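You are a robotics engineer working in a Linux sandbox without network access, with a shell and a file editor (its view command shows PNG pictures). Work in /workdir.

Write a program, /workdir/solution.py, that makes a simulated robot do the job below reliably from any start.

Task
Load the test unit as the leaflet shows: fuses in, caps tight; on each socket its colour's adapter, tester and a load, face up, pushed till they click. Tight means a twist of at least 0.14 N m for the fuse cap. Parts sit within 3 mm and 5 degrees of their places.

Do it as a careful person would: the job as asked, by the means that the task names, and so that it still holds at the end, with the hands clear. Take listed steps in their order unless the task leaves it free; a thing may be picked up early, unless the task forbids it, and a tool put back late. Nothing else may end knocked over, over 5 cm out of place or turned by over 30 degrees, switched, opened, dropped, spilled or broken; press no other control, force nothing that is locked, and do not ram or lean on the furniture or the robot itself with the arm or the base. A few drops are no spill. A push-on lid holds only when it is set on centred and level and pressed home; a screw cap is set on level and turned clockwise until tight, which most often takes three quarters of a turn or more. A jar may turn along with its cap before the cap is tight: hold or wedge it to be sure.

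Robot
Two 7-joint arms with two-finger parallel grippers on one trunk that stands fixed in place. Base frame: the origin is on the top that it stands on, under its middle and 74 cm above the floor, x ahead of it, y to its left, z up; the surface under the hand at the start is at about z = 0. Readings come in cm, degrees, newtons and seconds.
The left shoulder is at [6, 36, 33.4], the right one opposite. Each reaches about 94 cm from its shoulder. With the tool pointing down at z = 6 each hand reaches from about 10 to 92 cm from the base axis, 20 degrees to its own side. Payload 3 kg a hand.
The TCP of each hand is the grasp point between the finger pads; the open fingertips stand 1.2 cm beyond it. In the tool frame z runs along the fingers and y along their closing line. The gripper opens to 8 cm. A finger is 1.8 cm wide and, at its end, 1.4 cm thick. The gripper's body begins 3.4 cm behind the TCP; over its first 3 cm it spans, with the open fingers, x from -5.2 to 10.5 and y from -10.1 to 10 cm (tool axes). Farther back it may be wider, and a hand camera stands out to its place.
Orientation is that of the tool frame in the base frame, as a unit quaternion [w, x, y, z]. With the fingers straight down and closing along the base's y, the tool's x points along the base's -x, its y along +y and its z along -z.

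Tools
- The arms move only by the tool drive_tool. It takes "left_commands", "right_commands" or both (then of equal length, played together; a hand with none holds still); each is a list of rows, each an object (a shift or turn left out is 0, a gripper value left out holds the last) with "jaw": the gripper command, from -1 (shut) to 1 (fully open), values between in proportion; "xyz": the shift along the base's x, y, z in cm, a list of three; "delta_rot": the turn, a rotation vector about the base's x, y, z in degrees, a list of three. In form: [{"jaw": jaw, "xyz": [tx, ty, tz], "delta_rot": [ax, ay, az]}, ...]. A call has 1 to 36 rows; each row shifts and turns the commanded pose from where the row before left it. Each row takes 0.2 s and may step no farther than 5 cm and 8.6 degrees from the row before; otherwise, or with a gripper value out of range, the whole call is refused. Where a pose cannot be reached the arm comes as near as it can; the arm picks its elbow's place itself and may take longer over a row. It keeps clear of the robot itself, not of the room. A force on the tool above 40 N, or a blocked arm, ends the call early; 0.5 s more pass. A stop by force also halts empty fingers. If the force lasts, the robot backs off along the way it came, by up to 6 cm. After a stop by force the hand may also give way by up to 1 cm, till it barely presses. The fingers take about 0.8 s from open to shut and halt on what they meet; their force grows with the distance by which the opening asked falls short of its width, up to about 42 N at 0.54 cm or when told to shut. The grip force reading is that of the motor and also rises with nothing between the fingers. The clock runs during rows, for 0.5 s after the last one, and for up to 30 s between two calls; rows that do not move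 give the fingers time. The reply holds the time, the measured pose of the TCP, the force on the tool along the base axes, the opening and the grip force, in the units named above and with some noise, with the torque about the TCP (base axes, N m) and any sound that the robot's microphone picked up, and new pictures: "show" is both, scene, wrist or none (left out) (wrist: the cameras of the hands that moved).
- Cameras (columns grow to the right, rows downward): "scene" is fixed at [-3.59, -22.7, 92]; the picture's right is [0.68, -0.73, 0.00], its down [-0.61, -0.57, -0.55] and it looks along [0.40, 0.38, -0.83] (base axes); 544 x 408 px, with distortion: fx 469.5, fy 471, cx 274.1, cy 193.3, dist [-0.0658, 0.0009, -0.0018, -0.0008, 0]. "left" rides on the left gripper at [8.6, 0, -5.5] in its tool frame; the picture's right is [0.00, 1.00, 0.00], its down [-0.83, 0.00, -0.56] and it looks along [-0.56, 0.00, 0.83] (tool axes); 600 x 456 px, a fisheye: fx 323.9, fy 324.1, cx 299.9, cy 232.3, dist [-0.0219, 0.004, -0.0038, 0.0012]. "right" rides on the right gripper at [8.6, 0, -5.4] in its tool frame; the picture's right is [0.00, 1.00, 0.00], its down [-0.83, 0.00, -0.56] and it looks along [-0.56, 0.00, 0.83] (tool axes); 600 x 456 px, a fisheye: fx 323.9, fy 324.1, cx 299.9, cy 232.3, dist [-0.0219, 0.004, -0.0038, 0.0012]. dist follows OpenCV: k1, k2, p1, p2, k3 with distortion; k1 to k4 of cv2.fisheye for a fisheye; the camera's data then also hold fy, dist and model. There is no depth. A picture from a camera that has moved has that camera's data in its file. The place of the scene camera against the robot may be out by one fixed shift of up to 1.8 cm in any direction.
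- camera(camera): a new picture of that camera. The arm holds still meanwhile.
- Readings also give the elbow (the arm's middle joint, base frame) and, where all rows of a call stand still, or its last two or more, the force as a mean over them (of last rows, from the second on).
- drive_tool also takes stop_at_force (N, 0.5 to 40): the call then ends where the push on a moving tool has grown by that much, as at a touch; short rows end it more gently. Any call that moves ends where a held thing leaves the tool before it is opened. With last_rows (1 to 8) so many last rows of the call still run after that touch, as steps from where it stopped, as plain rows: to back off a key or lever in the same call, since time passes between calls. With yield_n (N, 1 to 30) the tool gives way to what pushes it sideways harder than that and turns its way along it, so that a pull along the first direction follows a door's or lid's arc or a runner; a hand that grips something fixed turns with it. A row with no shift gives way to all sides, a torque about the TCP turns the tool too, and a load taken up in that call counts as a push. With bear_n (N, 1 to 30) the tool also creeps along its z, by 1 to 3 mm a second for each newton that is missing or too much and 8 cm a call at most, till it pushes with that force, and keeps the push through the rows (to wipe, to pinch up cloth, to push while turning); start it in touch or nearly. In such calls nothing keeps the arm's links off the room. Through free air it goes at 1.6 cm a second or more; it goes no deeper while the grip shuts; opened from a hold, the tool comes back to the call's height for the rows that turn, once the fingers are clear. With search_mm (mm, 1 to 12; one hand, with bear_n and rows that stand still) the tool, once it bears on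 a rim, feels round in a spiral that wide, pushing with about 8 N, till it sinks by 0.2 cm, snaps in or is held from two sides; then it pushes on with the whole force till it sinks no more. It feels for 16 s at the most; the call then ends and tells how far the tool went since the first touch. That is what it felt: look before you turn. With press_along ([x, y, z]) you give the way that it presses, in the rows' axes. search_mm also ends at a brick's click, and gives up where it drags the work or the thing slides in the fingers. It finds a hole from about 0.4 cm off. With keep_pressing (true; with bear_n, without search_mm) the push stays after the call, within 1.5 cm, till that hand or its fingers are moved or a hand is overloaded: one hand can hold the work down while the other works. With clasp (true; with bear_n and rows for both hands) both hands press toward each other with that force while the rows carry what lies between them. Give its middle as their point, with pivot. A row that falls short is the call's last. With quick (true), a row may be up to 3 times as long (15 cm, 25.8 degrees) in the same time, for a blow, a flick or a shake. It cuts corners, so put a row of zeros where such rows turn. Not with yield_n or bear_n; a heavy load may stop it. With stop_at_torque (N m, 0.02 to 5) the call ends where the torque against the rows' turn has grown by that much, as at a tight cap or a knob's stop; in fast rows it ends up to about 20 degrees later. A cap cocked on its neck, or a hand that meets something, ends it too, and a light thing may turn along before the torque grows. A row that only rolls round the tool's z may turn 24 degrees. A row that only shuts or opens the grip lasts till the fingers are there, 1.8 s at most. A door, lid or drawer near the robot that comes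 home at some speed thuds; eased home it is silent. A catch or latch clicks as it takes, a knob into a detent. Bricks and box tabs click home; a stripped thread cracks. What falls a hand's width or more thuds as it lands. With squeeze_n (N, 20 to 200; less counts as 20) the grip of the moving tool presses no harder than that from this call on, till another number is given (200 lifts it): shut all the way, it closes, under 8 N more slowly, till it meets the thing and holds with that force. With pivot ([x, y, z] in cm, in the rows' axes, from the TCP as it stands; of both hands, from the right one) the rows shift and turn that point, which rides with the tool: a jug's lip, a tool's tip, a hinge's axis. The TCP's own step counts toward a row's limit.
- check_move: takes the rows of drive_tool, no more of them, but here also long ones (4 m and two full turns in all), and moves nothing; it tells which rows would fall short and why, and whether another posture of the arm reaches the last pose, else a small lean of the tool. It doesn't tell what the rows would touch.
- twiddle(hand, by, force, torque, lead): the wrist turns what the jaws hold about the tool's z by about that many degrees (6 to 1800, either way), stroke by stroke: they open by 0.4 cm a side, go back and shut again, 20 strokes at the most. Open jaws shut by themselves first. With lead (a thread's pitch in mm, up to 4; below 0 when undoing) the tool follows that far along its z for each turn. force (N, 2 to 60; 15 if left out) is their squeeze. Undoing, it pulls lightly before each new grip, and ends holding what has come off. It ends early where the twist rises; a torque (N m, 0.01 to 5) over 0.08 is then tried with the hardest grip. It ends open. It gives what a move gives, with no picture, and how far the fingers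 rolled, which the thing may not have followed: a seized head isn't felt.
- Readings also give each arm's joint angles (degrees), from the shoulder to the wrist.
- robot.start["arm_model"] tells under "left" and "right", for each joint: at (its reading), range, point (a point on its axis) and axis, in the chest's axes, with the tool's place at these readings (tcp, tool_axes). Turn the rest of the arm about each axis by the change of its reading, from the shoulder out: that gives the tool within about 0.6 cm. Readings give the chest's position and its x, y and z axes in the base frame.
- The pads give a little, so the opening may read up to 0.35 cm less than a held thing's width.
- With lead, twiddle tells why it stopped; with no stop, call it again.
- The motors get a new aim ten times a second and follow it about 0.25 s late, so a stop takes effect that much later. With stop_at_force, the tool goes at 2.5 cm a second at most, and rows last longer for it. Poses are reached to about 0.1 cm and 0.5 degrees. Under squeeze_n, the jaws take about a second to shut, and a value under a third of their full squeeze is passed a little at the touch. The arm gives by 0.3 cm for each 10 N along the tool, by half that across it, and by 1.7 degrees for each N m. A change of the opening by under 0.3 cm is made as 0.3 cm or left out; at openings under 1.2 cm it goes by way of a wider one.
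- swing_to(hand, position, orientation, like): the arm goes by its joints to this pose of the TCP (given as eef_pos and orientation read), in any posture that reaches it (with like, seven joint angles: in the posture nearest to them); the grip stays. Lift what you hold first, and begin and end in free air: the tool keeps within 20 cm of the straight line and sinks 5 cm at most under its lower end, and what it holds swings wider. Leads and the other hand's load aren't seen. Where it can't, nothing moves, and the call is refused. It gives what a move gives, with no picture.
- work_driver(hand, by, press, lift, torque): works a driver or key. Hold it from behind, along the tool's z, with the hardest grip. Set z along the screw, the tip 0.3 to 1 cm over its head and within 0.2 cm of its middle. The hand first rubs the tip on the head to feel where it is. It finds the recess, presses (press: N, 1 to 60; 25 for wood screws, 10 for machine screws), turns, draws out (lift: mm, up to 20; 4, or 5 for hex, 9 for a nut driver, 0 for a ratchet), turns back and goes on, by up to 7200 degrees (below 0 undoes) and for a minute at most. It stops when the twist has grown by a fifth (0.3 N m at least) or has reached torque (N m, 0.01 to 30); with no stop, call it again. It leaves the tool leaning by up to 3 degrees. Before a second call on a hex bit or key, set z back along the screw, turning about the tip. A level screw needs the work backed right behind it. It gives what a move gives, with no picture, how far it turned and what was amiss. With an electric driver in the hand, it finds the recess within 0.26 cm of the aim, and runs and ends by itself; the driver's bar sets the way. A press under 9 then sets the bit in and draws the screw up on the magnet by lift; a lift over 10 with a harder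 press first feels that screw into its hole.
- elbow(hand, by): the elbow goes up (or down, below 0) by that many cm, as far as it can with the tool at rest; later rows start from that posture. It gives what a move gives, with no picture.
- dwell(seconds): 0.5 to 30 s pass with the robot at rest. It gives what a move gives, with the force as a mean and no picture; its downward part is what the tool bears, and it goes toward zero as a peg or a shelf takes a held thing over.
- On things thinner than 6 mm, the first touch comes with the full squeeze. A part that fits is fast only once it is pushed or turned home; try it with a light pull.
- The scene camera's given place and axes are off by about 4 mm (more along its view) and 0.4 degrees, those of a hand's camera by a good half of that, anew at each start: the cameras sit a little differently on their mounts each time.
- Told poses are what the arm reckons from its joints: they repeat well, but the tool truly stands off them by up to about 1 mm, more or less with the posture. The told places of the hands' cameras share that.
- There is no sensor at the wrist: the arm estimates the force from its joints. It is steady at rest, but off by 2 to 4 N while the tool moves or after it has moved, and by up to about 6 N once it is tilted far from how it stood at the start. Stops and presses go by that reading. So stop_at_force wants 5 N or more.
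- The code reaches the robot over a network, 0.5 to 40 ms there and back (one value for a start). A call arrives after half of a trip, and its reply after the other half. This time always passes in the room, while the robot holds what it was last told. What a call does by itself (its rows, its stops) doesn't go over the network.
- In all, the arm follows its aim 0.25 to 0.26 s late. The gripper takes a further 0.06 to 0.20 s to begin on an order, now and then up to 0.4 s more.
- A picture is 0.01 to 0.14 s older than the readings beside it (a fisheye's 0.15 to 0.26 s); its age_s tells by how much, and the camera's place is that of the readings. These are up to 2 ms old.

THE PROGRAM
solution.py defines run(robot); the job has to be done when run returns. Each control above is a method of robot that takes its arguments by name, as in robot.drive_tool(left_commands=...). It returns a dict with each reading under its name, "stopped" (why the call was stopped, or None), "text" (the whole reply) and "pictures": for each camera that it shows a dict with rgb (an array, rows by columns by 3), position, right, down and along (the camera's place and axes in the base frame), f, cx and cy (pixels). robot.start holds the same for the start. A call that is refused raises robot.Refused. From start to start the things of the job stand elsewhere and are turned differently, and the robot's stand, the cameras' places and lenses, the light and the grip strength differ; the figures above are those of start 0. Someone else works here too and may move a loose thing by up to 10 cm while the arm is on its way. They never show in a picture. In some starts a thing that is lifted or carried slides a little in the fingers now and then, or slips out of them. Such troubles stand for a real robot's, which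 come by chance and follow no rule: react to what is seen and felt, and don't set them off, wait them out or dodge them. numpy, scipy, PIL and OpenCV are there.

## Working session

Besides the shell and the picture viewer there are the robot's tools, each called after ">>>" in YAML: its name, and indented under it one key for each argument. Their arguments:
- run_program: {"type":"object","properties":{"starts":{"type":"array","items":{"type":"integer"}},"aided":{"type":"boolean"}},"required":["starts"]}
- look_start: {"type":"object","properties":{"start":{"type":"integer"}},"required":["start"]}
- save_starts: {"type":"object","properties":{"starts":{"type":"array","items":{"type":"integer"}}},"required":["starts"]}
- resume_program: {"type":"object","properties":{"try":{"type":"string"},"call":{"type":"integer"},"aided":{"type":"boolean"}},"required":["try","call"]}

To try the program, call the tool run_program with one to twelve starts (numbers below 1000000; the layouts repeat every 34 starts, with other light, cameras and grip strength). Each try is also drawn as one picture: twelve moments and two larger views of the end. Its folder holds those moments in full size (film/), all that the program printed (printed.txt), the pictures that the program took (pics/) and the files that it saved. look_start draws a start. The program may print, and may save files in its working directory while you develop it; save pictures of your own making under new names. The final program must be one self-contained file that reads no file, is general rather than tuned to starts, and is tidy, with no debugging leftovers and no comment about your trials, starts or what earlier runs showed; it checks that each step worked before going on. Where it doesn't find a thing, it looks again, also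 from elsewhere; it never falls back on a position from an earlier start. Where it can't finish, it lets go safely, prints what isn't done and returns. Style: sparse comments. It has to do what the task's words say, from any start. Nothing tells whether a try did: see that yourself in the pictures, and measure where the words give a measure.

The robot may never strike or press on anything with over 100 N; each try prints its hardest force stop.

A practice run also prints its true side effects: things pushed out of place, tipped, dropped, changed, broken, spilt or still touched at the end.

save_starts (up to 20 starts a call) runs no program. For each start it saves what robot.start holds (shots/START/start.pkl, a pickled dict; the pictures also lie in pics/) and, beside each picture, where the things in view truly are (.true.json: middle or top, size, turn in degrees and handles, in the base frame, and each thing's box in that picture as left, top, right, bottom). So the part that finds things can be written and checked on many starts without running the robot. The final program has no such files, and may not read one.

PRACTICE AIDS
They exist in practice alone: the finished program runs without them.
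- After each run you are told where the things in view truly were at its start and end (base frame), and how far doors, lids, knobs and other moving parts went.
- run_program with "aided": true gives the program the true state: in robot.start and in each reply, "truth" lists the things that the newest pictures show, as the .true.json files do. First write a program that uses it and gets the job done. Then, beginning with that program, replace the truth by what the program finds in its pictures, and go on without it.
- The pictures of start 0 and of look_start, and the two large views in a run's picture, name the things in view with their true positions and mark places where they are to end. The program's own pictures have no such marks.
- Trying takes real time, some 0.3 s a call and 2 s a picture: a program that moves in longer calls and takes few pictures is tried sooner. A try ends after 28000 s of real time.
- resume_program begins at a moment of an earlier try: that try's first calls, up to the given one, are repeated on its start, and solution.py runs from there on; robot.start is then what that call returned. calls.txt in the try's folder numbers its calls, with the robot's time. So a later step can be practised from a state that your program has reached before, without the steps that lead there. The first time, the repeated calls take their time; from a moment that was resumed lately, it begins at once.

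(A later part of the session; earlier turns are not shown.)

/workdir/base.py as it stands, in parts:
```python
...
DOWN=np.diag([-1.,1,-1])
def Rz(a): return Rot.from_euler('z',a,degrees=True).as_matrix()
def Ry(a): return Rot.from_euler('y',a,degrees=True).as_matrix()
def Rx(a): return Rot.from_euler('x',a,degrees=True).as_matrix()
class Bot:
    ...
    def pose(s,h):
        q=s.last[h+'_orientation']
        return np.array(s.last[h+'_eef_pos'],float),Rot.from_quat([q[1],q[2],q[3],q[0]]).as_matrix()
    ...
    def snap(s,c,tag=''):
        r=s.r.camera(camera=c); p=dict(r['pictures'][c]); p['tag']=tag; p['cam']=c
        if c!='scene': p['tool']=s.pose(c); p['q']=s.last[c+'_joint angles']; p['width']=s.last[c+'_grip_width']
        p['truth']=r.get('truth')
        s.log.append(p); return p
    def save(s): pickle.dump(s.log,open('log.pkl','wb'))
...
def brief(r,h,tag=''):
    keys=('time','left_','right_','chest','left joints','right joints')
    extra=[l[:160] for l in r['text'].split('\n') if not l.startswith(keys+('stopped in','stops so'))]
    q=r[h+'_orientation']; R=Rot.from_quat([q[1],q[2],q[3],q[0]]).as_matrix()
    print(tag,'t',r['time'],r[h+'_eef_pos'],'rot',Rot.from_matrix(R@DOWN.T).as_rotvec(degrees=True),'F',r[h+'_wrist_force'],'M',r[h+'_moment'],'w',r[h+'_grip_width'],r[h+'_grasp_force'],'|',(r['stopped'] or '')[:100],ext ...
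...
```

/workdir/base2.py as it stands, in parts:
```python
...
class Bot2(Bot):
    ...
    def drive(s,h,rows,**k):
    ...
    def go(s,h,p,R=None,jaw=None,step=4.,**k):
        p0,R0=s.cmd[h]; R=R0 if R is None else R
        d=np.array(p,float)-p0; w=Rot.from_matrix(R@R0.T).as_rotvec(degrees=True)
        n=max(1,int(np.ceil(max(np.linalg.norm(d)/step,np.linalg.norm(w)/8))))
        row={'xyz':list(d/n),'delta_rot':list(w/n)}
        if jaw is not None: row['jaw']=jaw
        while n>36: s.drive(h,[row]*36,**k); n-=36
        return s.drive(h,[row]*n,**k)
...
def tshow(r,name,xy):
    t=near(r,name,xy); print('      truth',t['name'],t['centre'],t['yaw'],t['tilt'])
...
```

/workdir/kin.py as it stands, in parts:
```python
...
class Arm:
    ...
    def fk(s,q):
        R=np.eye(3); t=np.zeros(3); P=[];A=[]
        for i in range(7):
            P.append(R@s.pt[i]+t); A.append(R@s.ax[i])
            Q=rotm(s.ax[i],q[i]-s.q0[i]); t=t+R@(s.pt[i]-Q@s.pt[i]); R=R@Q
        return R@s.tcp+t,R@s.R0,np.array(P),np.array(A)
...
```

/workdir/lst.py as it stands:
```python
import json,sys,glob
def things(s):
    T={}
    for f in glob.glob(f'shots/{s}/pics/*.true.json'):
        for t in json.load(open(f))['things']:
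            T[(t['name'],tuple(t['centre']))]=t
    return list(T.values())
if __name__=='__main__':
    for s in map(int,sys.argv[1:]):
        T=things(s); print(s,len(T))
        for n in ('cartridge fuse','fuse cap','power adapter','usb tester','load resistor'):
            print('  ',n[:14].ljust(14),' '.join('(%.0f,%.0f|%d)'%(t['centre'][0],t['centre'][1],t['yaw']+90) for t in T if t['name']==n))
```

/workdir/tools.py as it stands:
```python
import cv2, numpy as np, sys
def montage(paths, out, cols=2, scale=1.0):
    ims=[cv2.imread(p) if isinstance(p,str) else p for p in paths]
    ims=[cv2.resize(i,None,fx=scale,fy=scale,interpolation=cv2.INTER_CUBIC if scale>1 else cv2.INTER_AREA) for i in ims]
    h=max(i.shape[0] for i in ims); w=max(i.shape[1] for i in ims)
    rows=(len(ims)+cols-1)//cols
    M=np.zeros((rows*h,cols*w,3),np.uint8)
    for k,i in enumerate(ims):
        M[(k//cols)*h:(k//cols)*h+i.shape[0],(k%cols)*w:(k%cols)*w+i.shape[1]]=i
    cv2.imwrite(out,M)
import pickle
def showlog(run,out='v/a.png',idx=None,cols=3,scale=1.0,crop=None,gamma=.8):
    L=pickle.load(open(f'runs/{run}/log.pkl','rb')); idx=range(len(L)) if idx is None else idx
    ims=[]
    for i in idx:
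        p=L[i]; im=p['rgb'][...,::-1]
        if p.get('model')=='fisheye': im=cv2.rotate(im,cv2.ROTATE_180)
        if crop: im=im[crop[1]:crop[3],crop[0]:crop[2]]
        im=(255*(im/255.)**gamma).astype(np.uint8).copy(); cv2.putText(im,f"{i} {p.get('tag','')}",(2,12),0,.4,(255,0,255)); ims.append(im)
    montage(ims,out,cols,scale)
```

View /workdir/v/a.png

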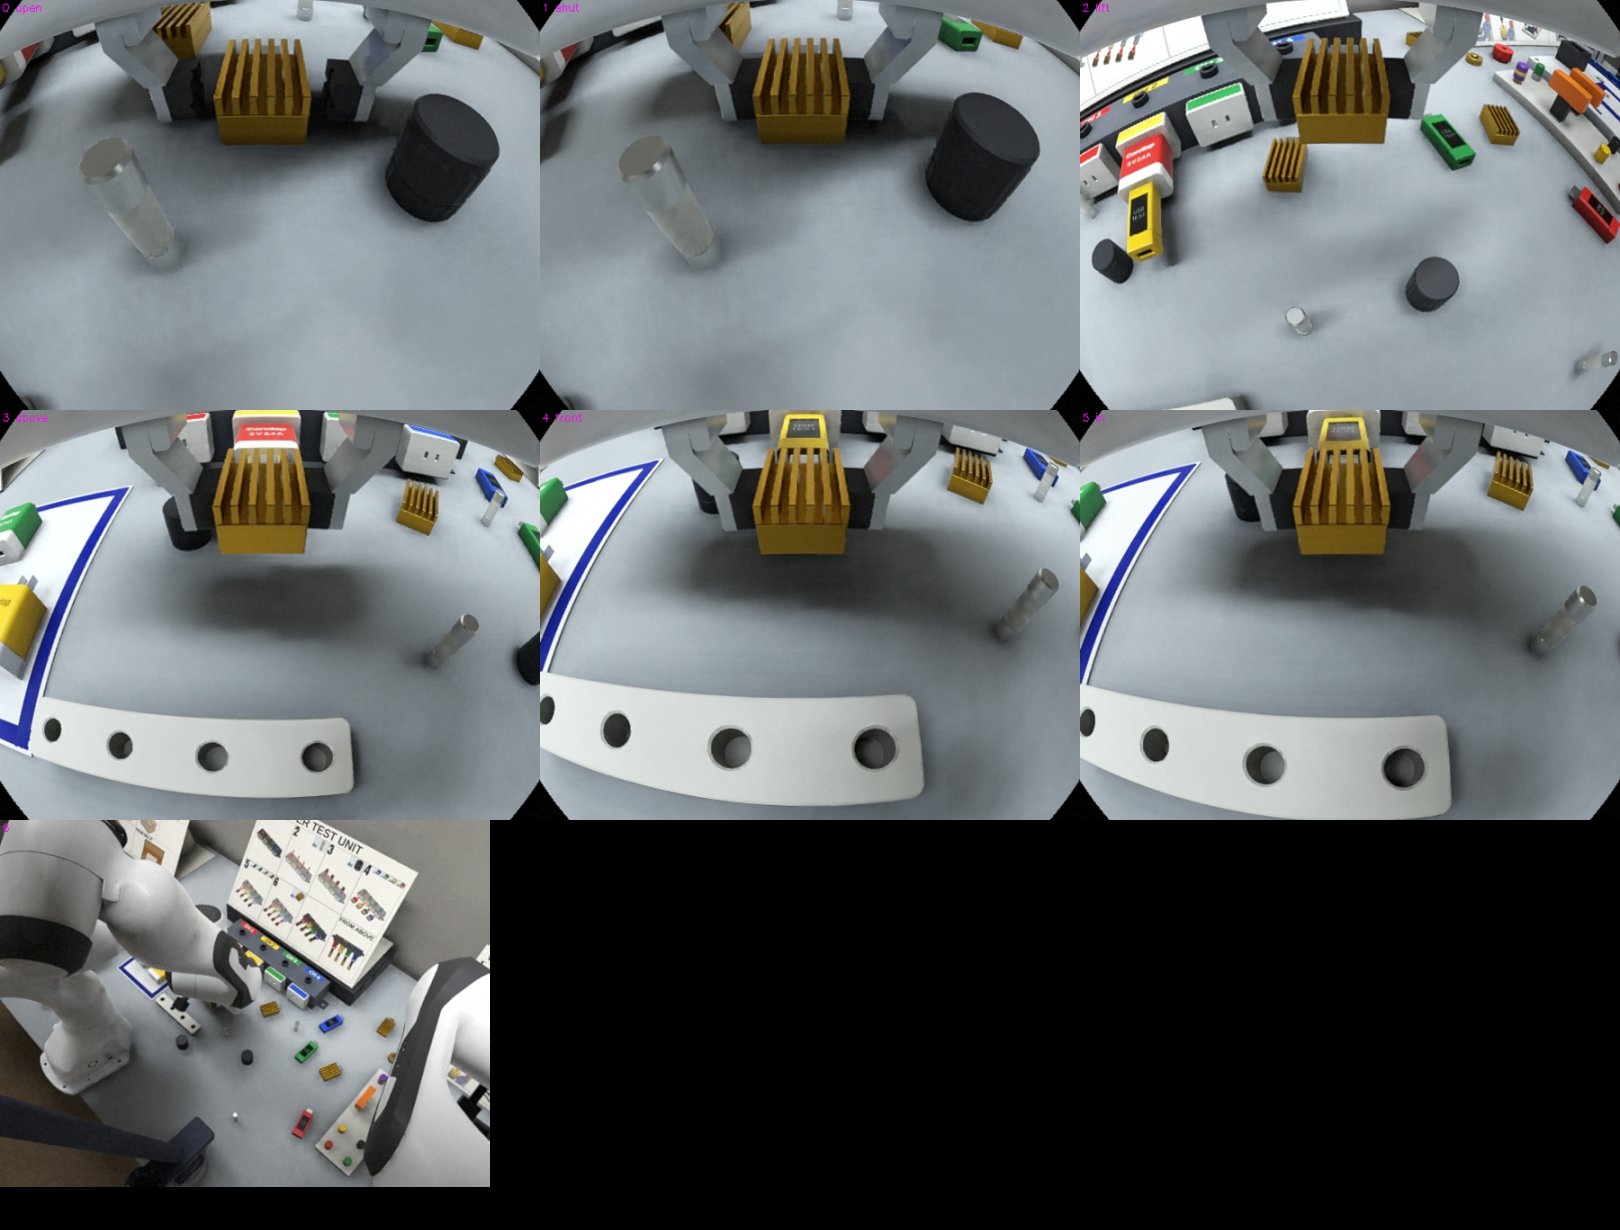

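```bash
cd /workdir && sed -n 158,166p runs/021_start0/calls.txt | tr '\n' ';'; cat > solution.py <<'E'
import sys,os; sys.path.insert(0,'/workdir')
from base2 import *
def run(robot):
    b=Bot2(robot); h='left'; name='load resistor'
    y=23.75
    print(b.pose(h))
    for z in np.arange(3.3,4.35,.1):
        b.go(h,[30.2,y,z],DOWN); b.go(h,[30.7,y,z]); r0=b.last
        r=b.go(h,[31.7,y,z],stop_at_force=9,step=.2);  print('%.1f'%z,r0['left_eef_pos'],end=' '); brief(r,h,''); tshow(r,name,(31,y));tshow(r,'usb tester',(37,y))
        b.go(h,[30.2,y,z])
    b.save()
E
```

```text
158 175.8 s camera;159 177.2 s drive_tool;160 177.2 s camera;161 178.7 s drive_tool;162 179.8 s drive_tool;163 179.8 s camera;164 180.7 s drive_tool;165 180.7 s camera;166 182.3 s drive_tool;
```

>>> resume_program:
  try: "021_start0"
  call: 163
  aided: true

```text
start 0: the program ran to its end; ended at 221 s after 44 calls; force stops 0; side effects: rack load0 is still touched; picture: runs/022_start0/film.png
truly, at the start (base frame, cm): cartridge fuse middle [43.7, 33.0, 1.9], turned 73.0 degrees; cartridge fuse middle [39.8, 3.7, 1.9], turned 166.0 degrees; cartridge fuse middle [36.3, 21.1, 1.9], turned -79.0 degrees; cartridge fuse middle [14.0, -1.0, 1.9], turned -179.0 degrees; power adapter middle [38.0, 39.8, 1.6], turned -85.0 degrees; usb tester middle [23.4, -12.2, 0.8], turned -78.0 degrees; load resistor middle [32.0, 10.0, 1.0], turned -114.0 degrees; fuse cap middle [18.2, 20.8, 1.4], turned -49.0 degrees; power adapter middle [28.6, 40.0, 1.6], turned -94.0 degrees; usb tester middle [22.1, 1.3, 0.8], turned -91.0 degrees; load resistor middle [37.0, -9.4, 1.0], turned -114.0 degrees; fuse cap middle [43.2, 20.6, 1.4], turned -102.0 degrees; power adapter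 middle [38.4, 47.0, 1.6], turned -87.0 degrees; usb tester middle [37.1, -2.0, 0.8], turned -93.0 degrees; load resistor middle [39.8, 11.8, 1.0], turned -117.0 degrees; fuse cap middle [38.9, 58.0, 1.4], turned 112.0 degrees
truly, at the end (base frame, cm): cartridge fuse middle [43.7, 33.0, 1.9], turned 73.0 degrees; cartridge fuse middle [39.8, 3.7, 1.9], turned 166.0 degrees; cartridge fuse middle [27.0, 15.0, 1.9], turned -79.0 degrees; cartridge fuse middle [14.0, -1.0, 1.9], turned -179.0 degrees; power adapter middle [43.3, 23.8, 3.2], turned -90.0 degrees; usb tester middle [23.4, -12.2, 0.8], turned -78.0 degrees; load resistor middle [31.0, 23.8, 3.9], turned -90.0 degrees; fuse cap middle [18.2, 20.8, 1.4], turned -49.0 degrees; power adapter middle [28.6, 40.0, 1.6], turned -94.0 degrees; usb tester middle [37.7, 23.8, 3.2], turned -90.0 degrees; load resistor middle [37.0, -9.4, 1.0], turned -114.0 degrees; fuse cap middle [26.0, 6.9, 1.4], turned -104.0 degrees; power adapter middle [38.4, 47.0, 1.6], turned -87.0 degrees; usb tester middle [37.1, -2.0, 0.8], turned -93.0 degrees; load resistor middle [39.8, 11.8, 1.0], turned -117.0 degrees; fuse cap middle [38.9, 58.0, 1.4], turned 112.0 degrees

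      truth load resistor [32.2, 23.7, 3.2] -90.0 90
      truth usb tester [37.7, 23.8, 3.2] -90.0 90
3.7 [30.68, 23.77, 3.66]  t 199.1 [31.47, 23.73, 3.62] rot [-0.11  0.46 -0.23] F [-1.9, -0.5, -0.5] M [-0.11, -0.23, -0.04] w 2.74 42.0 | stopped in row 5 (left hand): the force on the tool changed by as much as was asked; the commanded p []
      truth load resistor [32.2, 23.8, 3.3] -90.0 90
      truth usb tester [37.7, 23.8, 3.2] -90.0 89
3.8 [30.64, 23.77, 3.76]  t 202.6 [31.02, 23.74, 3.69] rot [-0.11  0.   -0.11] F [0.2, 0.0, -0.6] M [-0.25, 0.04, 0.0] w 2.74 42.2 | stopped in row 4 (left hand): the force on the tool changed by as much as was asked; the commanded p []
      truth load resistor [31.8, 23.8, 3.4] -90.0 90
      truth usb tester [37.7, 23.8, 3.2] -90.0 90
3.9 [30.68, 23.75, 3.81]  t 206.3 [31.01, 23.75, 3.83] rot [-0.11  0.   -0.11] F [-0.1, -1.0, -0.4] M [-0.05, -0.03, 0.12] w 2.74 42.2 | stopped in row 5 (left hand): the force on the tool changed by as much as was asked; the commanded p []
      truth load resistor [31.8, 23.8, 3.5] -90.0 90
      truth usb tester [37.7, 23.8, 3.2] -90.0 90
4.0 [30.71, 23.77, 4.02]  t 209.9 [31.01, 23.78, 3.94] rot [-0.11  0.11 -0.11] F [-0.5, -0.1, 0.6] M [-0.15, -0.07, 0.11] w 2.74 41.7 | stopped in row 4 (left hand): the force on the tool changed by as much as was asked; the commanded p []
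      truth load resistor [31.8, 23.8, 3.6] -90.0 90
      truth usb tester [37.7, 23.8, 3.2] -90.0 90
4.1 [30.69, 23.71, 4.05]  t 213.5 [31.01, 23.77, 4.02] rot [-0.11  0.11 -0.11] F [-0.2, -0.9, 0.6] M [-0.09, -0.03, 0.01] w 2.74 42.2 | stopped in row 5 (left hand): the force on the tool changed by as much as was asked; the commanded p []
      truth load resistor [31.8, 23.8, 3.7] -90.0 90
      truth usb tester [37.7, 23.8, 3.2] -90.0 90
4.2 [30.7, 23.8, 4.15]  t 217.0 [31.01, 23.75, 4.15] rot [-0.11  0.11 -0.11] F [-1.3, -0.7, -0.4] M [-0.01, -0.11, 0.0] w 2.74 41.6 | stopped in row 4 (left hand): the force on the tool changed by as much as was asked; the commanded p []
      truth load resistor [31.8, 23.8, 3.8] -90.0 90
      truth usb tester [37.7, 23.8, 3.2] -90.0 90
4.3 [30.73, 23.74, 4.29]  t 220.6 [31.0, 23.76, 4.2] rot [-0.11  0.11 -0.11] F [-1.0, 0.2, 0.7] M [-0.13, -0.04, 0.03] w 2.74 42.1 | stopped in row 4 (left hand): the force on the tool changed by as much as was asked; the commanded p []
      truth load resistor [31.8, 23.8, 3.9] -90.0 90
      truth usb tester [37.7, 23.8, 3.2] -90.0 90
```

```bash
cd /workdir && cut -c1-170 runs/022_start0/printed.txt
```

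```text
(array([30.51, 23.74,  7.02]), array([[-1.,  0., -0.],
       [ 0.,  1.,  0.],
       [ 0.,  0., -1.]]))
3.3 [30.73, 23.8, 3.23]  t 182.9 [31.03, 23.74, 3.26] rot [ 0.11  0.46 -0.11] F [-1.5, -0.9, -0.4] M [-0.1, -0.04, 0.04] w 2.74 41.7 | stopped in row 4 (left hand): the f
      truth load resistor [31.8, 23.8, 2.9] -90.0 90
      truth usb tester [37.7, 23.8, 3.2] -90.0 90
3.4 [30.68, 23.76, 3.3]  t 186.6 [31.49, 23.73, 3.36] rot [-0.34  0.46 -0.23] F [-8.7, 0.1, 0.0] M [-0.32, -0.07, -0.04] w 2.74 42.4 |  []
      truth load resistor [32.2, 23.8, 3.0] -90.0 90
      truth usb tester [37.7, 23.8, 3.1] -90.0 91
3.5 [30.65, 23.75, 3.44]  t 190.8 [31.46, 23.74, 3.45] rot [-0.34  0.34 -0.23] F [-1.9, -0.3, 0.3] M [-0.12, -0.18, 0.02] w 2.74 42.2 | stopped in row 5 (left hand): the 
      truth load resistor [32.2, 23.8, 3.1] -90.0 90
      truth usb tester [37.7, 23.8, 3.1] -90.0 91
3.6 [30.73, 23.77, 3.57]  t 195.0 [31.45, 23.68, 3.5] rot [-0.11  0.23 -0.23] F [-0.7, -0.5, -0.8] M [-0.12, -0.16, 0.15] w 2.74 42.0 | stopped in row 5 (left hand): the 
      truth load resistor [32.2, 23.7, 3.2] -90.0 90
      truth usb tester [37.7, 23.8, 3.2] -90.0 90
3.7 [30.68, 23.77, 3.66]  t 199.1 [31.47, 23.73, 3.62] rot [-0.11  0.46 -0.23] F [-1.9, -0.5, -0.5] M [-0.11, -0.23, -0.04] w 2.74 42.0 | stopped in row 5 (left hand): th
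      truth load resistor [32.2, 23.8, 3.3] -90.0 90
      truth usb tester [37.7, 23.8, 3.2] -90.0 89
3.8 [30.64, 23.77, 3.76]  t 202.6 [31.02, 23.74, 3.69] rot [-0.11  0.   -0.11] F [0.2, 0.0, -0.6] M [-0.25, 0.04, 0.0] w 2.74 42.2 | stopped in row 4 (left hand): the for
      truth load resistor [31.8, 23.8, 3.4] -90.0 90
      truth usb tester [37.7, 23.8, 3.2] -90.0 90
3.9 [30.68, 23.75, 3.81]  t 206.3 [31.01, 23.75, 3.83] rot [-0.11  0.   -0.11] F [-0.1, -1.0, -0.4] M [-0.05, -0.03, 0.12] w 2.74 42.2 | stopped in row 5 (left hand): the
      truth load resistor [31.8, 23.8, 3.5] -90.0 90
      truth usb tester [37.7, 23.8, 3.2] -90.0 90
4.0 [30.71, 23.77, 4.02]  t 209.9 [31.01, 23.78, 3.94] rot [-0.11  0.11 -0.11] F [-0.5, -0.1, 0.6] M [-0.15, -0.07, 0.11] w 2.74 41.7 | stopped in row 4 (left hand): the 
      truth load resistor [31.8, 23.8, 3.6] -90.0 90
      truth usb tester [37.7, 23.8, 3.2] -90.0 90
4.1 [30.69, 23.71, 4.05]  t 213.5 [31.01, 23.77, 4.02] rot [-0.11  0.11 -0.11] F [-0.2, -0.9, 0.6] M [-0.09, -0.03, 0.01] w 2.74 42.2 | stopped in row 5 (left hand): the 
      truth load resistor [31.8, 23.8, 3.7] -90.0 90
      truth usb tester [37.7, 23.8, 3.2] -90.0 90
4.2 [30.7, 23.8, 4.15]  t 217.0 [31.01, 23.75, 4.15] rot [-0.11  0.11 -0.11] F [-1.3, -0.7, -0.4] M [-0.01, -0.11, 0.0] w 2.74 41.6 | stopped in row 4 (left hand): the fo
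      truth load resistor [31.8, 23.8, 3.8] -90.0 90
      truth usb tester [37.7, 23.8, 3.2] -90.0 90
4.3 [30.73, 23.74, 4.29]  t 220.6 [31.0, 23.76, 4.2] rot [-0.11  0.11 -0.11] F [-1.0, 0.2, 0.7] M [-0.13, -0.04, 0.03] w 2.74 42.1 | stopped in row 4 (left hand): the for
      truth load resistor [31.8, 23.8, 3.9] -90.0 90
      truth usb tester [37.7, 23.8, 3.2] -90.0 90
```

```bash
cd /workdir && cat > ik2.py <<'E'
import numpy as np
from scipy.spatial.transform import Rotation as Rot
from kin import Arm,rotm
def solve(A,p,R,q,pref,w,it=120,margin=np.radians(8)):
    lo,hi=A.lim[:,0]+margin*np.array([1,1,1,.4,1,1,1]),A.lim[:,1]-margin*np.array([1,1,1,.4,1,1,1])
    q=np.clip(q,lo,hi)
    for k in range(it):
        x,Q,P,X=A.fk(q); e=np.r_[p-x,20*Rot.from_matrix(R@Q.T).as_rotvec()]
        J=np.vstack([np.cross(X,x-P).T,20*X.T])
        g=w*(pref-q)*(.3 if k<it*.7 else 0)
        free=np.ones(7)
        for _ in range(4):
            Jf=J*free; d=g*free+Jf.T@np.linalg.solve(Jf@Jf.T+1*np.eye(6),e-Jf@(g*free))
            hit=((q+d<lo)&(d<0))|((q+d>hi)&(d>0))
            if not hit.any(): break
            free[hit]=0
        d*=min(1,.3/(np.abs(d).max()+1e-9)); q=np.clip(q+d,lo,hi)
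        if np.linalg.norm(e)<.02 and np.abs(d).max()<2e-3: break
    return q,np.linalg.norm(e)
E
cat > t2.py <<'E'
import pickle,numpy as np,time
from ik2 import *
from base import *
s=pickle.load(open('shots/0/start.pkl','rb'))
A=Arm(s,'left'); rng=np.random.default_rng(0)
for r in (14,18,22,26):
  for z in (2,8,14):
    p=np.array([6+r,36+0,z]); sols=[]
    for k in range(24):
        q0=rng.uniform(A.lim[:,0],A.lim[:,1]); q0[3]=2.8
        q,e=solve(A,p,DOWN,q0,np.radians([0,0,0,150,0,40,0]),np.array([0.1,1,.5,0,0,0,0.]))
        if e<.05: sols.append(q)
    print(r,z,len(sols))
    seen=[]
    for q in sols:
        if all(np.abs(q-t).max()>.5 for t in seen):
            seen.append(q); print('    ',np.degrees(q).round(),'elbow',A.fk(q)[2][3].round(),'W',A.fk(q)[2][4].round())
E
time python3 t2.py
```

```text
14 2 0
14 8 0
14 14 0
18 2 3
     [ -34.   16.   12.  167. -134.    5.  111.] elbow [21. 44. 61.] W [27. 44. 23.]
     [-126.  -17.  154.  170.  126.    9.  -97.] elbow [19. 25. 61.] W [25. 27. 23.]
18 8 0
18 14 0
22 2 6
     [ 129.  -18. -154.  167. -111.    8.   85.] elbow [19. 47. 61.] W [27. 45. 23.]
     [ -20.   17.    0.  163. -122.    0.  103.] elbow [22. 42. 61.] W [30. 45. 23.]
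     [-104.  -24.  134.  169.  108.   18.  -77.] elbow [16. 20. 60.] W [26. 27. 23.]
     [  20.   17.   -1.  163.  122.    0. -103.] elbow [22. 30. 61.] W [30. 27. 23.]
22 8 2
     [ 113.  -23.  -97.  166.  114.  -25. -101.] elbow [19. 45. 62.] W [30. 27. 29.]
     [  62.   17.  -77.  164. -124.  -21.  111.] elbow [18. 30. 63.] W [31. 44. 29.]
22 14 0
26 2 8
     [ 16.  17.   3. 163.  97.  -1. -78.] elbow [22. 31. 61.] W [30. 27. 23.]
     [-66. -77. 114. 168. 111.  72. -55.] elbow [ 0.  4. 37.] W [27. 29. 23.]
     [-88. -40. 119. 166. 101.  35. -66.] elbow [13. 13. 55.] W [28. 28. 23.]
     [-18.  17.  -2. 163. -97.  -0.  77.] elbow [22. 42. 61.] W [30. 45. 23.]
     [ 17.  18. -31. 171. -56. -11.  43.] elbow [23. 35. 61.] W [26. 42. 23.]
26 8 3
     [ -27.   14.   34.  151.  156.  -19. -151.] elbow [21. 38. 62.] W [40. 32. 29.]
26 14 0
real	0m12.478s
user	0m12.528s
sys	0m0.036s
```

```bash
cd /workdir && cat > t3.py <<'E'
from lst import *
import numpy as np
for s in range(34):
    T=things(s); ad=[t['centre'] for t in T if t['name']=='power adapter']; y=np.median([a[1] for a in ad])
    main=1 if y>20 else -1; out=[]
    for t in T:
        c=t['centre']; r=np.hypot(c[0]-6,c[1]-36*main); ro=np.hypot(c[0]-6,c[1]+36*main)
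        if (r<28 and not(t['name']=='power adapter' and r>22)) or r>68: out.append('%s(%.0f,%.0f|%d) r%.0f/%.0f'%(t['name'].split()[-1][:4],c[0],c[1],t['yaw']+90,r,ro))
    print(s,len(T),'tray y %.0f'%y,' '.join(out))
E
python3 t3.py
```

```text
0 16 tray y 40 cap(18,21|41) r19/58
1 16 tray y 41 fuse(27,30|80) r22/69 cap(14,17|-76) r21/53
2 16 tray y 0 test(23,-44|-27) r18/81 resi(24,-33|-12) r18/71 test(26,-38|-1) r20/77 cap(32,-26|0) r28/68
3 16 tray y 40 fuse(20,46|29) r17/83 adap(26,40|1) r21/79
4 16 tray y 1 fuse(18,-20|-46) r20/57 fuse(25,-25|-70) r22/64 fuse(20,-54|-63) r23/91 test(24,-44|23) r20/82 resi(29,-31|32) r24/71 test(19,-26|27) r16/63 cap(30,-22|232) r28/63
5 16 tray y 41 cap(29,22|114) r27/62 test(21,16|-7) r25/54
6 16 tray y 40 
7 16 tray y 1 fuse(13,-16|53) r22/52 fuse(26,-32|228) r21/71 test(20,-49|10) r19/86 resi(22,-44|11) r18/81 cap(22,-37|57) r16/75 test(31,-43|14) r26/83 cap(54,12|84) r68/54
8 16 tray y 40 fuse(12,19|-15) r18/55 fuse(22,18|132) r24/56 test(19,12|27) r27/50 cap(17,39|-86) r12/76
9 16 tray y 4 fuse(25,-22|-70) r23/61 resi(26,-44|2) r22/82 test(21,-35|29) r15/73
10 16 tray y 40 fuse(22,15|208) r26/53 cap(28,26|197) r25/66
11 16 tray y 3 test(25,-50|8) r23/88 resi(21,-44|7) r17/81 test(26,-28|1) r21/67 cap(28,-34|-88) r22/74
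12 16 tray y 1 fuse(18,-18|256) r22/55 fuse(20,-32|218) r15/70 fuse(17,-14|87) r24/52 test(23,-52|-13) r24/90 resi(20,-43|7) r15/80 cap(8,-16|111) r21/52 test(16,-26|-23) r14/62 test(30,-45|-20) r26/85
13 16 tray y 41 test(20,13|24) r27/51
14 16 tray y 1 fuse(30,-23|197) r27/64 test(26,-53|-10) r26/91 resi(24,-43|-15) r19/81 cap(14,-21|256) r17/57 test(26,-28|-8) r22/67
15 16 tray y 1 fuse(26,-27|27) r22/66 fuse(17,-14|100) r24/51 test(27,-49|-19) r25/88 resi(22,-44|0) r18/81 test(23,-32|18) r17/70
16 16 tray y 0 fuse(13,-13|240) r24/50 fuse(26,-24|-33) r24/63 test(22,-52|-2) r22/89 resi(26,-44|6) r21/82 cap(16,-23|47) r17/60 test(18,-29|-23) r14/66 cap(60,12|-25) r72/59
17 16 tray y 4 fuse(17,-22|211) r17/59 test(28,-48|-3) r25/87 resi(18,-35|0) r12/72 test(22,-40|21) r17/78 cap(30,-22|134) r28/63
18 16 tray y 50 fuse(29,31|14) r24/71 fuse(28,27|207) r23/67 fuse(32,33|171) r27/74 resi(17,18|26) r21/56 cap(12,50|176) r16/87
19 16 tray y 40 fuse(11,18|23) r18/55
20 16 tray y 40 fuse(29,33|-20) r23/73 fuse(17,30|136) r12/67 fuse(13,20|105) r18/56
21 16 tray y 51 fuse(33,40|74) r27/81 cap(16,50|132) r17/86 test(23,19|18) r24/57 cap(10,11|181) r25/47
22 16 tray y 3 test(24,-49|-4) r22/87 resi(23,-32|-7) r18/71 test(22,-38|-14) r16/76 cap(26,-23|254) r24/62
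23 16 tray y 41 fuse(14,21|-26) r17/57
24 16 tray y 3 fuse(15,-30|-53) r11/66 test(24,-45|-21) r20/83 resi(33,-30|22) r28/72 cap(28,-22|243) r26/62 test(23,-34|11) r17/72
25 16 tray y 40 cap(14,12|208) r26/48
26 16 tray y 40 fuse(28,21|-8) r26/61 cap(9,9|242) r27/45
27 16 tray y 3 fuse(21,-26|-83) r18/64 test(29,-51|-26) r27/90 resi(26,-43|19) r21/82 cap(27,-35|166) r21/74 test(19,-35|16) r13/72 cap(15,-23|-52) r16/59 cap(32,-28|-84) r27/69
28 16 tray y 40 adap(27,40|-10) r21/79
29 16 tray y 0 fuse(31,-26|232) r27/67 fuse(25,-29|26) r20/68 fuse(32,-29|208) r27/70 test(23,-52|10) r23/90 resi(24,-44|0) r20/82 test(26,-33|5) r20/72 cap(16,-17|222) r22/54
30 16 tray y 4 fuse(56,13|153) r70/55 fuse(26,-23|116) r24/62 test(18,-43|16) r14/80 resi(32,-32|-7) r26/73 test(20,-28|14) r16/65 test(27,-42|4) r22/81
31 16 tray y 40 fuse(26,33|184) r20/72 fuse(32,28|-10) r27/69 adap(27,40|-3) r21/79 cap(10,16|52) r20/52
32 16 tray y 40 fuse(31,28|239) r26/69 cap(16,21|220) r18/58
33 16 tray y -0 fuse(27,-20|113) r27/59 test(25,-43|-4) r20/81 resi(28,-30|22) r23/69 test(19,-33|9) r13/70 cap(27,-50|213) r25/88
```

```bash
cd /workdir && cat > kin2.py <<'E'
import numpy as np
from scipy.spatial.transform import Rotation as Rot
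class Chain:
    def __init__(self,start,hand):
        m=start['arm_model'][hand]; c=np.array(start['chest position']); C=np.array(start['chest axes']).T
        self.q0=np.radians(m['at']); self.lim=np.radians(m['range'])
        self.pt=np.array(m['point'])@C.T+c
        ax=np.array(m['axis'])@C.T; self.ax=ax/np.linalg.norm(ax,axis=1)[:,None]
        self.tcp=C@np.array(m['tcp'])+c; self.R0=C@np.array(m['tool_axes']).T
        self.K=np.array([np.cross(np.eye(3),a) for a in self.ax]); self.K2=self.K@self.K
        self.shoulder=self.pt[1]
    def fk(self,q):
        n=len(q); R=np.tile(np.eye(3),(n,1,1)); t=np.zeros((n,3)); P=np.empty((n,7,3)); A=np.empty((n,7,3))
        for i in range(7):
            P[:,i]=R@self.pt[i]+t; A[:,i]=R@self.ax[i]; a=(q[:,i]-self.q0[i])[:,None,None]
            R=R@(np.eye(3)+np.sin(a)*self.K[i]+(1-np.cos(a))*self.K2[i]); t=P[:,i]-R@self.pt[i]
        return R@self.tcp+t,R@self.R0,P,A
    def ik(self,p,R,q=None):
        p=np.atleast_2d(p); R=np.broadcast_to(R,(len(p),3,3)); n=len(p)
        m=np.radians([8,8,8,3.5,8,8,8]); lo,hi=self.lim[:,0]+m,self.lim[:,1]-m
        if q is None:
            d=p-20*R[:,:,2]-self.shoulder; az=np.arctan2(d[:,1],d[:,0])
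            q=np.tile(np.radians([0,10,0,135,0,35,0.]),(n,1)); q[:,0]=-az
            roll=np.arctan2(-R[:,1,0],-R[:,0,0])-az
            q[:,6]=(roll+np.radians(225))%(2*np.pi)-np.radians(225)
        q=np.clip(np.broadcast_to(q,(n,7)),lo,hi); w=np.array([0,0,.4,0,.05,0,0])
        for k in range(45):
            x,Q,P,A=self.fk(q)
            e=np.c_[p-x,20*Rot.from_matrix(R@Q.transpose(0,2,1)).as_rotvec()]
            J=np.concatenate([np.cross(A,x[:,None]-P),20*A],2).transpose(0,2,1)
            free=np.ones((n,7)); g=-w*q*(k<30)
            for _ in range(2):
                F=J*free[:,None]; gf=g*free
                y=np.linalg.solve(F@F.transpose(0,2,1)+2*np.eye(6),e[...,None]-F@gf[...,None])
                d=gf+(F.transpose(0,2,1)@y)[...,0]
                free[((q+d<lo)&(d<0))|((q+d>hi)&(d>0))]=0
            q=np.clip(q+d*np.minimum(1,.35/(np.abs(d).max(1,keepdims=True)+1e-9)),lo,hi)
        return q,np.linalg.norm(e,axis=1)<.1
E
cat > t2.py <<'E'
import pickle,numpy as np,time
from kin2 import *
from base import *
s=pickle.load(open('shots/0/start.pkl','rb'))
A=Chain(s,'left')
print(A.fk(np.radians([[0,10,0,135,0,35,30]]))[1], Rz(30)@DOWN)
for yaw in (0,60,-60,120,-120,180):
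    q,ok=A.ik([[45,36,5]],Rz(yaw)@DOWN); print(yaw,np.degrees(q),ok)
for z in (2,7,14):
  for pitch in (0,10,20,30,40):
    r=np.arange(10,90,.5); t=time.time()
    q,ok=A.ik(np.c_[6+r,36+0*r,z+0*r],Ry(pitch)@DOWN)
    i=np.where(ok)[0]; print(z,pitch,r[i].min(),r[i].max(),len(i)==i.max()-i.min()+1,np.degrees(q[i[0]]).round(),'%.2fs'%(time.time()-t))
E
python3 t2.py
```

```text
[[[-0.87 -0.5  -0.  ]
  [-0.5   0.87  0.  ]
  [ 0.    0.   -1.  ]]] [[-0.87 -0.5   0.  ]
 [-0.5   0.87  0.  ]
 [ 0.    0.   -1.  ]]
0 [[  0.02  13.74   0.   156.4    0.01   9.86  -0.01]] [ True]
60 [[  0.01  13.75   0.   156.38   0.01   9.86  59.98]] [ True]
-60 [[  0.01  13.73   0.   156.41   0.01   9.85 -60.02]] [ True]
120 [[ 12.27  14.06  -9.29 156.12  12.76  10.23 110.67]] [ True]
-120 [[  -0.     13.73    0.    156.41    0.01    9.85 -120.03]] [ True]
180 [[  -0.01   13.74    0.    156.4     0.01    9.86 -180.03]] [ True]
2 0 27.5 80.0 True [-21.  17.   2. 163. -87.   1.  68.] 0.11s
2 10 23.5 76.5 True [-118.   91.   66.  168. -106.   92.   50.] 0.11s
2 20 19.0 72.5 True [-120.   90.   65.  169.  -99.   99.   50.] 0.11s
2 30 14.5 68.5 False [-122.   90.   63.  170.  -94.  105.   51.] 0.09s
2 40 10.0 64.5 True [-123.   90.   59.  170.  -90.  111.   52.] 0.09s
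7 0 28.5 80.5 True [-117.   90.   76.  168. -103.   88.   51.] 0.11s
7 10 24.0 76.5 True [-119.   90.   78.  170.  -94.   94.   51.] 0.11s
7 20 20.0 73.0 True [-119.   91.   77.  170.  -87.  101.   52.] 0.10s
7 30 16.0 69.0 True [120.  90. -75. 170.  81. 106. -53.] 0.11s
7 40 11.5 65.0 True [122.  91. -71. 170.  77. 113. -55.] 0.09s
14 0 28.5 80.5 True [117.  91. -93. 169.  87.  91. -52.] 0.06s
14 10 24.0 77.0 True [119.  91. -95. 170.  78.  98. -52.] 0.06s
14 20 20.0 73.0 True [120.  91. -95. 170.  70. 104. -53.] 0.06s
14 30 16.0 69.0 True [120.  91. -92. 170.  63. 110. -55.] 0.06s
14 40 12.5 65.0 True [120.  91. -89. 170.  59. 115. -58.] 0.06s
```

```bash
cd /workdir && cat > solution.py <<'E'
import sys,os,time; sys.path.insert(0,'/workdir')
from base2 import *
from kin2 import Chain
def run(robot):
    b=Bot2(robot); C={h:Chain(robot.start,h) for h in ('left','right')}
    def swing(h,p,R):
        q,ok=C[h].ik([p],R); x=Rot.from_matrix(R).as_quat(); t0=b.last['time']; q0=np.array(b.last[h+'_joint angles']); w=time.time()
        try: b.last=robot.swing_to(hand=h,position=list(map(float,p)),orientation=[x[3],x[0],x[1],x[2]],like=list(np.degrees(q[0])))
        except robot.Refused as e: print('refused',e); return
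        b.cmd[h]=(np.array(p,float),R)
        print('swing',h,p,ok,'dt %.1f'%(b.last['time']-t0),'real %.1f'%(time.time()-w),'dq %.0f'%np.abs(np.degrees(q[0])-q0).max(),np.degrees(q[0]).round(1),b.last[h+'_joint angles']); brief(b.last,h)
    swing('right',[35,-30,30],DOWN); swing('left',[40,15,25],DOWN)
    swing('right',[40,-12,25],Rx(75)@Rz(90)@DOWN); b.snap('right')
    swing('left',[40,15,25],Rz(90)@DOWN); b.snap('right')
    swing('left',[40,15,25],Rz(-90)@DOWN); b.snap('right')
    swing('right',[35,-30,30],DOWN)
    h='left'
    swing(h,[27,40,14],Ry(25)@DOWN); b.snap(h)
    brief(b.go(h,[27,40,6]),h); print(b.last['left_joint angles']); b.snap(h)
    brief(b.go(h,[27,40,14]),h); print(b.last['left_joint angles'])
    swing(h,[26,5,14],Rz(-50)@DOWN)
    swing(h,[24,-3,10],Ry(60)@DOWN)
    b.drive(h,[{'jaw':-1}])
    for pitch in (60,75):
        b.go(h,[22,-5,10],Ry(pitch)@DOWN)
        r=b.go(h,[22,-5,0],stop_at_force=8,step=1); brief(r,h,'touch %d'%pitch)
        brief(b.drive(h,[{'xyz':[0,0,-.4]},{},{}]),h,'press'); b.snap('scene')
    b.go(h,[22,-5,12])
    b.save()
E
```

```text
(no output)
```

>>> run_program:
  starts: [0]
  aided: true

```text
start 0: the program ran to its end; ended at 47 s after 26 calls; force stops 0; side effects: none; picture: runs/023_start0/film.png
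truly, at the start (base frame, cm): cartridge fuse middle [43.7, 33.0, 1.9], turned 73.0 degrees; cartridge fuse middle [39.8, 3.7, 1.9], turned 166.0 degrees; cartridge fuse middle [36.3, 21.1, 1.9], turned -79.0 degrees; cartridge fuse middle [14.0, -1.0, 1.9], turned -179.0 degrees; power adapter middle [38.0, 39.8, 1.6], turned -85.0 degrees; usb tester middle [23.4, -12.2, 0.8], turned -78.0 degrees; load resistor middle [32.0, 10.0, 1.0], turned -114.0 degrees; fuse cap middle [18.2, 20.8, 1.4], turned -49.0 degrees; power adapter middle [28.6, 40.0, 1.6], turned -94.0 degrees; usb tester middle [22.1, 1.3, 0.8], turned -91.0 degrees; load resistor middle [37.0, -9.4, 1.0], turned -114.0 degrees; fuse cap middle [43.2, 20.6, 1.4], turned -102.0 degrees; power adapter middle [38.4, 47.0, 1.6], turned -87.0 degrees; usb tester middle [37.1, -2.0, 0.8], turned -93.0 degrees; load resistor middle [39.8, 11.8, 1.0], turned -117.0 degrees; fuse cap middle [38.9, 58.0, 1.4], turned 112.0 degrees
truly, at the end (base frame, cm): cartridge fuse middle [43.7, 33.0, 1.9], turned 73.0 degrees; cartridge fuse middle [39.8, 3.7, 1.9], turned 166.0 degrees; cartridge fuse middle [36.3, 21.1, 1.9], turned -79.0 degrees; cartridge fuse middle [14.0, -1.0, 1.9], turned -179.0 degrees; power adapter middle [38.0, 39.8, 1.6], turned -85.0 degrees; usb tester middle [23.4, -12.2, 0.8], turned -78.0 degrees; load resistor middle [32.0, 10.0, 1.0], turned -114.0 degrees; fuse cap middle [18.2, 20.8, 1.4], turned -49.0 degrees; power adapter middle [28.6, 40.0, 1.6], turned -94.0 degrees; usb tester middle [22.1, 1.3, 0.8], turned -91.0 degrees; load resistor middle [37.0, -9.4, 1.0], turned -114.0 degrees; fuse cap middle [43.2, 20.6, 1.4], turned -102.0 degrees; power adapter middle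 [38.4, 47.0, 1.6], turned -87.0 degrees; usb tester middle [37.1, -2.0, 0.8], turned -93.0 degrees; load resistor middle [39.8, 11.8, 1.0], turned -117.0 degrees; fuse cap middle [38.9, 58.0, 1.4], turned 112.0 degrees
.99 0.0 |  []
swing right [35, -30, 30] [ True] dt 4.5 real 3.4 dq 159 [ 11.5 -46.    0.2 163.7   0.2  62.3  11.6] [11.1, -46.1, 0.6, 163.9, 0.5, 62.1, 11.1]
 t 22.1 [35.03, -30.0, 29.98] rot [ 0.11 -0.11  0.11] F [-0.1, -1.1, -1.2] M [0.0, -0.08, -0.22] w 7.99 0.0 |  []
refused it found no way there; nothing moved
  !! ["left hand out of reach, approached as far as the arm can: row 6 (row 6: the arm would meet the robot's body; short by 0.8 cm and 0.0 degrees)"] [31.65 31.13 12.84] cmd [27. 40.  6.]
 t 26.2 [31.65, 31.13, 12.84] rot [ -0.13   0.   -89.84] F [-0.4, -0.9, 0.7] M [0.13, -0.15, 0.01] w 7.99 0.0 |  ["left hand out of reach, approached as far as the arm can: row 6 (row 6: the arm would meet the robot's body; short by 0.8 cm and 0.0 degrees)"]
[-44.7, -69.6, 83.7, 173.8, 81.5, 70.5, -128.0]
  !! ['left hand out of reach, approached as far as the arm can: row 1 (row 1: joint 4 at its end (1 is at the shoulder); short by 3.4 cm and 0.0 degrees)'] [31.71 31.07 12.79] cmd [27. 40. 14.]
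 t 27.0 [31.71, 31.07, 12.79] rot [  0.13   0.   -89.84] F [-0.2, -1.2, 0.2] M [0.11, -0.13, 0.01] w 7.99 0.1 |  ['left hand out of reach, approached as far as the arm can: row 1 (row 1: joint 4 at its end (1 is at the shoulder); short by 3.4 cm and 0.0 degrees)']
[-44.7, -69.6, 83.9, 173.7, 81.6, 70.4, -127.9]
swing left [26, 5, 14] [ True] dt 3.9 real 2.9 dq 135 [ 57.2  -7.4  -0.  161.9   0.   25.5   7.1] [55.2, -7.3, 2.1, 161.8, 0.7, 25.5, 6.7]
 t 30.9 [26.03, 4.95, 13.97] rot [  0.    0.  -49.9] F [-0.2, -0.2, 1.1] M [0.09, 0.05, 0.08] w 7.99 0.1 |  []
swing left [24, -3, 10] [ True] dt 2.0 real 1.4 dq 55 [ 46.6  28.5   1.8 123.1  40.3  80.1  21.7] [45.5, 28.5, 3.0, 123.2, 39.9, 79.6, 22.0]
 t 32.9 [24.01, -2.98, 9.97] rot [ 0.   59.84  0.  ] F [-1.1, -1.2, 2.3] M [-0.05, -0.17, -0.08] w 7.99 0.1 |  []
touch 60 t 38.9 [21.99, -4.98, 2.23] rot [-0.12 59.59  0.12] F [-0.6, -1.1, 3.5] M [0.0, -0.35, 0.01] w 0.0 32.2 | stopped in row 9 (left hand): the force on the tool changed by as much as was asked; the commanded p []
press t 40.0 [21.94, -4.99, 2.14] rot [-0.12 58.82  0.12] F [-3.1, 2.2, 13.8] M [0.08, -0.98, 0.15] w 0.0 32.4 |  []
touch 75 t 44.6 [22.03, -5.0, 3.89] rot [ 0.   74.89 -0.25] F [-0.3, -1.0, 3.4] M [-0.02, -0.33, -0.02] w 0.0 32.4 | stopped in row 7 (left hand): the force on the tool changed by as much as was asked; the commanded p []
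press t 45.7 [21.94, -5.05, 3.78] rot [-0.12 73.9   0.  ] F [-2.9, 3.3, 15.3] M [0.06, -0.99, 0.18] w 0.0 32.5 |  []
```

```bash
cd /workdir; cut -c1-260 runs/023_start0/printed.txt; python3 -c "
from tools import *
showlog('023_start0',cols=3,scale=.9)"
```

```text
swing right [35, -30, 30] [ True] dt 2.5 real 2.7 dq 62 [ 11.5 -46.    0.2 163.7   0.2  62.3  11.6] [10.7, -46.3, 0.9, 163.9, 0.8, 62.1, 11.0]
 t 2.5 [34.98, -30.03, 30.03] rot [ 0.11 -0.34  0.  ] F [1.0, 0.6, -1.0] M [-0.08, 0.16, -0.06] w 7.99 0.1 |  []
swing left [40, 15, 25] [ True] dt 2.4 real 2.0 dq 32 [ 31.7 -19.   -0.  152.1   0.   46.8  31.7] [30.3, -19.0, 1.4, 152.2, 0.6, 46.8, 31.4]
 t 4.9 [39.98, 14.98, 24.98] rot [0.   0.   0.23] F [-0.2, 0.1, 0.1] M [-0.07, 0.15, -0.01] w 7.99 0.1 |  []
swing right [40, -12, 25] [ True] dt 4.4 real 3.7 dq 158 [  12.5   -9.8   -1.   158.3   91.6   71.1 -147.3] [13.3, -9.9, -1.8, 158.4, 91.7, 70.9, -147.5]
 t 9.3 [39.98, -11.99, 24.98] rot [ 57.91 -58.31  75.73] F [-1.9, -0.4, -3.5] M [0.31, -0.29, -0.39] w 7.99 0.1 |  []
swing left [40, 15, 25] [ True] dt 2.8 real 2.6 dq 80 [  2.8 -21.6  29.4 151.8  14.1  48.1 111. ] [2.6, -21.7, 29.7, 151.9, 14.0, 48.0, 111.0]
 t 12.1 [40.01, 15.05, 24.97] rot [ 0.13 -0.25 89.92] F [-0.5, -1.3, 0.7] M [0.22, 0.04, -0.02] w 7.99 0.0 |  []
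swing left [40, 15, 25] [ True] dt 5.5 real 4.1 dq 169 [ 31.7 -19.   -0.  152.1   0.   46.8 -58.3] [30.4, -19.1, 1.2, 152.1, 0.7, 47.1, -58.8]
 t 17.6 [39.97, 15.05, 25.08] rot [ -0.25   0.13 -89.84] F [0.4, -0.5, 1.0] M [-0.04, 0.03, 0.02] w 7.99 0.0 |  []
swing right [35, -30, 30] [ True] dt 4.5 real 3.4 dq 159 [ 11.5 -46.    0.2 163.7   0.2  62.3  11.6] [11.1, -46.1, 0.6, 163.9, 0.5, 62.1, 11.1]
 t 22.1 [35.03, -30.0, 29.98] rot [ 0.11 -0.11  0.11] F [-0.1, -1.1, -1.2] M [0.0, -0.08, -0.22] w 7.99 0.0 |  []
refused it found no way there; nothing moved
  !! ["left hand out of reach, approached as far as the arm can: row 6 (row 6: the arm would meet the robot's body; short by 0.8 cm and 0.0 degrees)"] [31.65 31.13 12.84] cmd [27. 40.  6.]
 t 26.2 [31.65, 31.13, 12.84] rot [ -0.13   0.   -89.84] F [-0.4, -0.9, 0.7] M [0.13, -0.15, 0.01] w 7.99 0.0 |  ["left hand out of reach, approached as far as the arm can: row 6 (row 6: the arm would meet the robot's body; short by 0.8 cm and 0.0 degrees)"]
[-44.7, -69.6, 83.7, 173.8, 81.5, 70.5, -128.0]
  !! ['left hand out of reach, approached as far as the arm can: row 1 (row 1: joint 4 at its end (1 is at the shoulder); short by 3.4 cm and 0.0 degrees)'] [31.71 31.07 12.79] cmd [27. 40. 14.]
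 t 27.0 [31.71, 31.07, 12.79] rot [  0.13   0.   -89.84] F [-0.2, -1.2, 0.2] M [0.11, -0.13, 0.01] w 7.99 0.1 |  ['left hand out of reach, approached as far as the arm can: row 1 (row 1: joint 4 at its end (1 is at the shoulder); short by 3.4 cm and 0.0 degree
[-44.7, -69.6, 83.9, 173.7, 81.6, 70.4, -127.9]
swing left [26, 5, 14] [ True] dt 3.9 real 2.9 dq 135 [ 57.2  -7.4  -0.  161.9   0.   25.5   7.1] [55.2, -7.3, 2.1, 161.8, 0.7, 25.5, 6.7]
 t 30.9 [26.03, 4.95, 13.97] rot [  0.    0.  -49.9] F [-0.2, -0.2, 1.1] M [0.09, 0.05, 0.08] w 7.99 0.1 |  []
swing left [24, -3, 10] [ True] dt 2.0 real 1.4 dq 55 [ 46.6  28.5   1.8 123.1  40.3  80.1  21.7] [45.5, 28.5, 3.0, 123.2, 39.9, 79.6, 22.0]
 t 32.9 [24.01, -2.98, 9.97] rot [ 0.   59.84  0.  ] F [-1.1, -1.2, 2.3] M [-0.05, -0.17, -0.08] w 7.99 0.1 |  []
touch 60 t 38.9 [21.99, -4.98, 2.23] rot [-0.12 59.59  0.12] F [-0.6, -1.1, 3.5] M [0.0, -0.35, 0.01] w 0.0 32.2 | stopped in row 9 (left hand): the force on the tool changed by as much as was asked; the commanded p []
press t 40.0 [21.94, -4.99, 2.14] rot [-0.12 58.82  0.12] F [-3.1, 2.2, 13.8] M [0.08, -0.98, 0.15] w 0.0 32.4 |  []
touch 75 t 44.6 [22.03, -5.0, 3.89] rot [ 0.   74.89 -0.25] F [-0.3, -1.0, 3.4] M [-0.02, -0.33, -0.02] w 0.0 32.4 | stopped in row 7 (left hand): the force on the tool changed by as much as was asked; the commanded p []
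press t 45.7 [21.94, -5.05, 3.78] rot [-0.12 73.9   0.  ] F [-2.9, 3.3, 15.3] M [0.06, -0.99, 0.18] w 0.0 32.5 |  []
```

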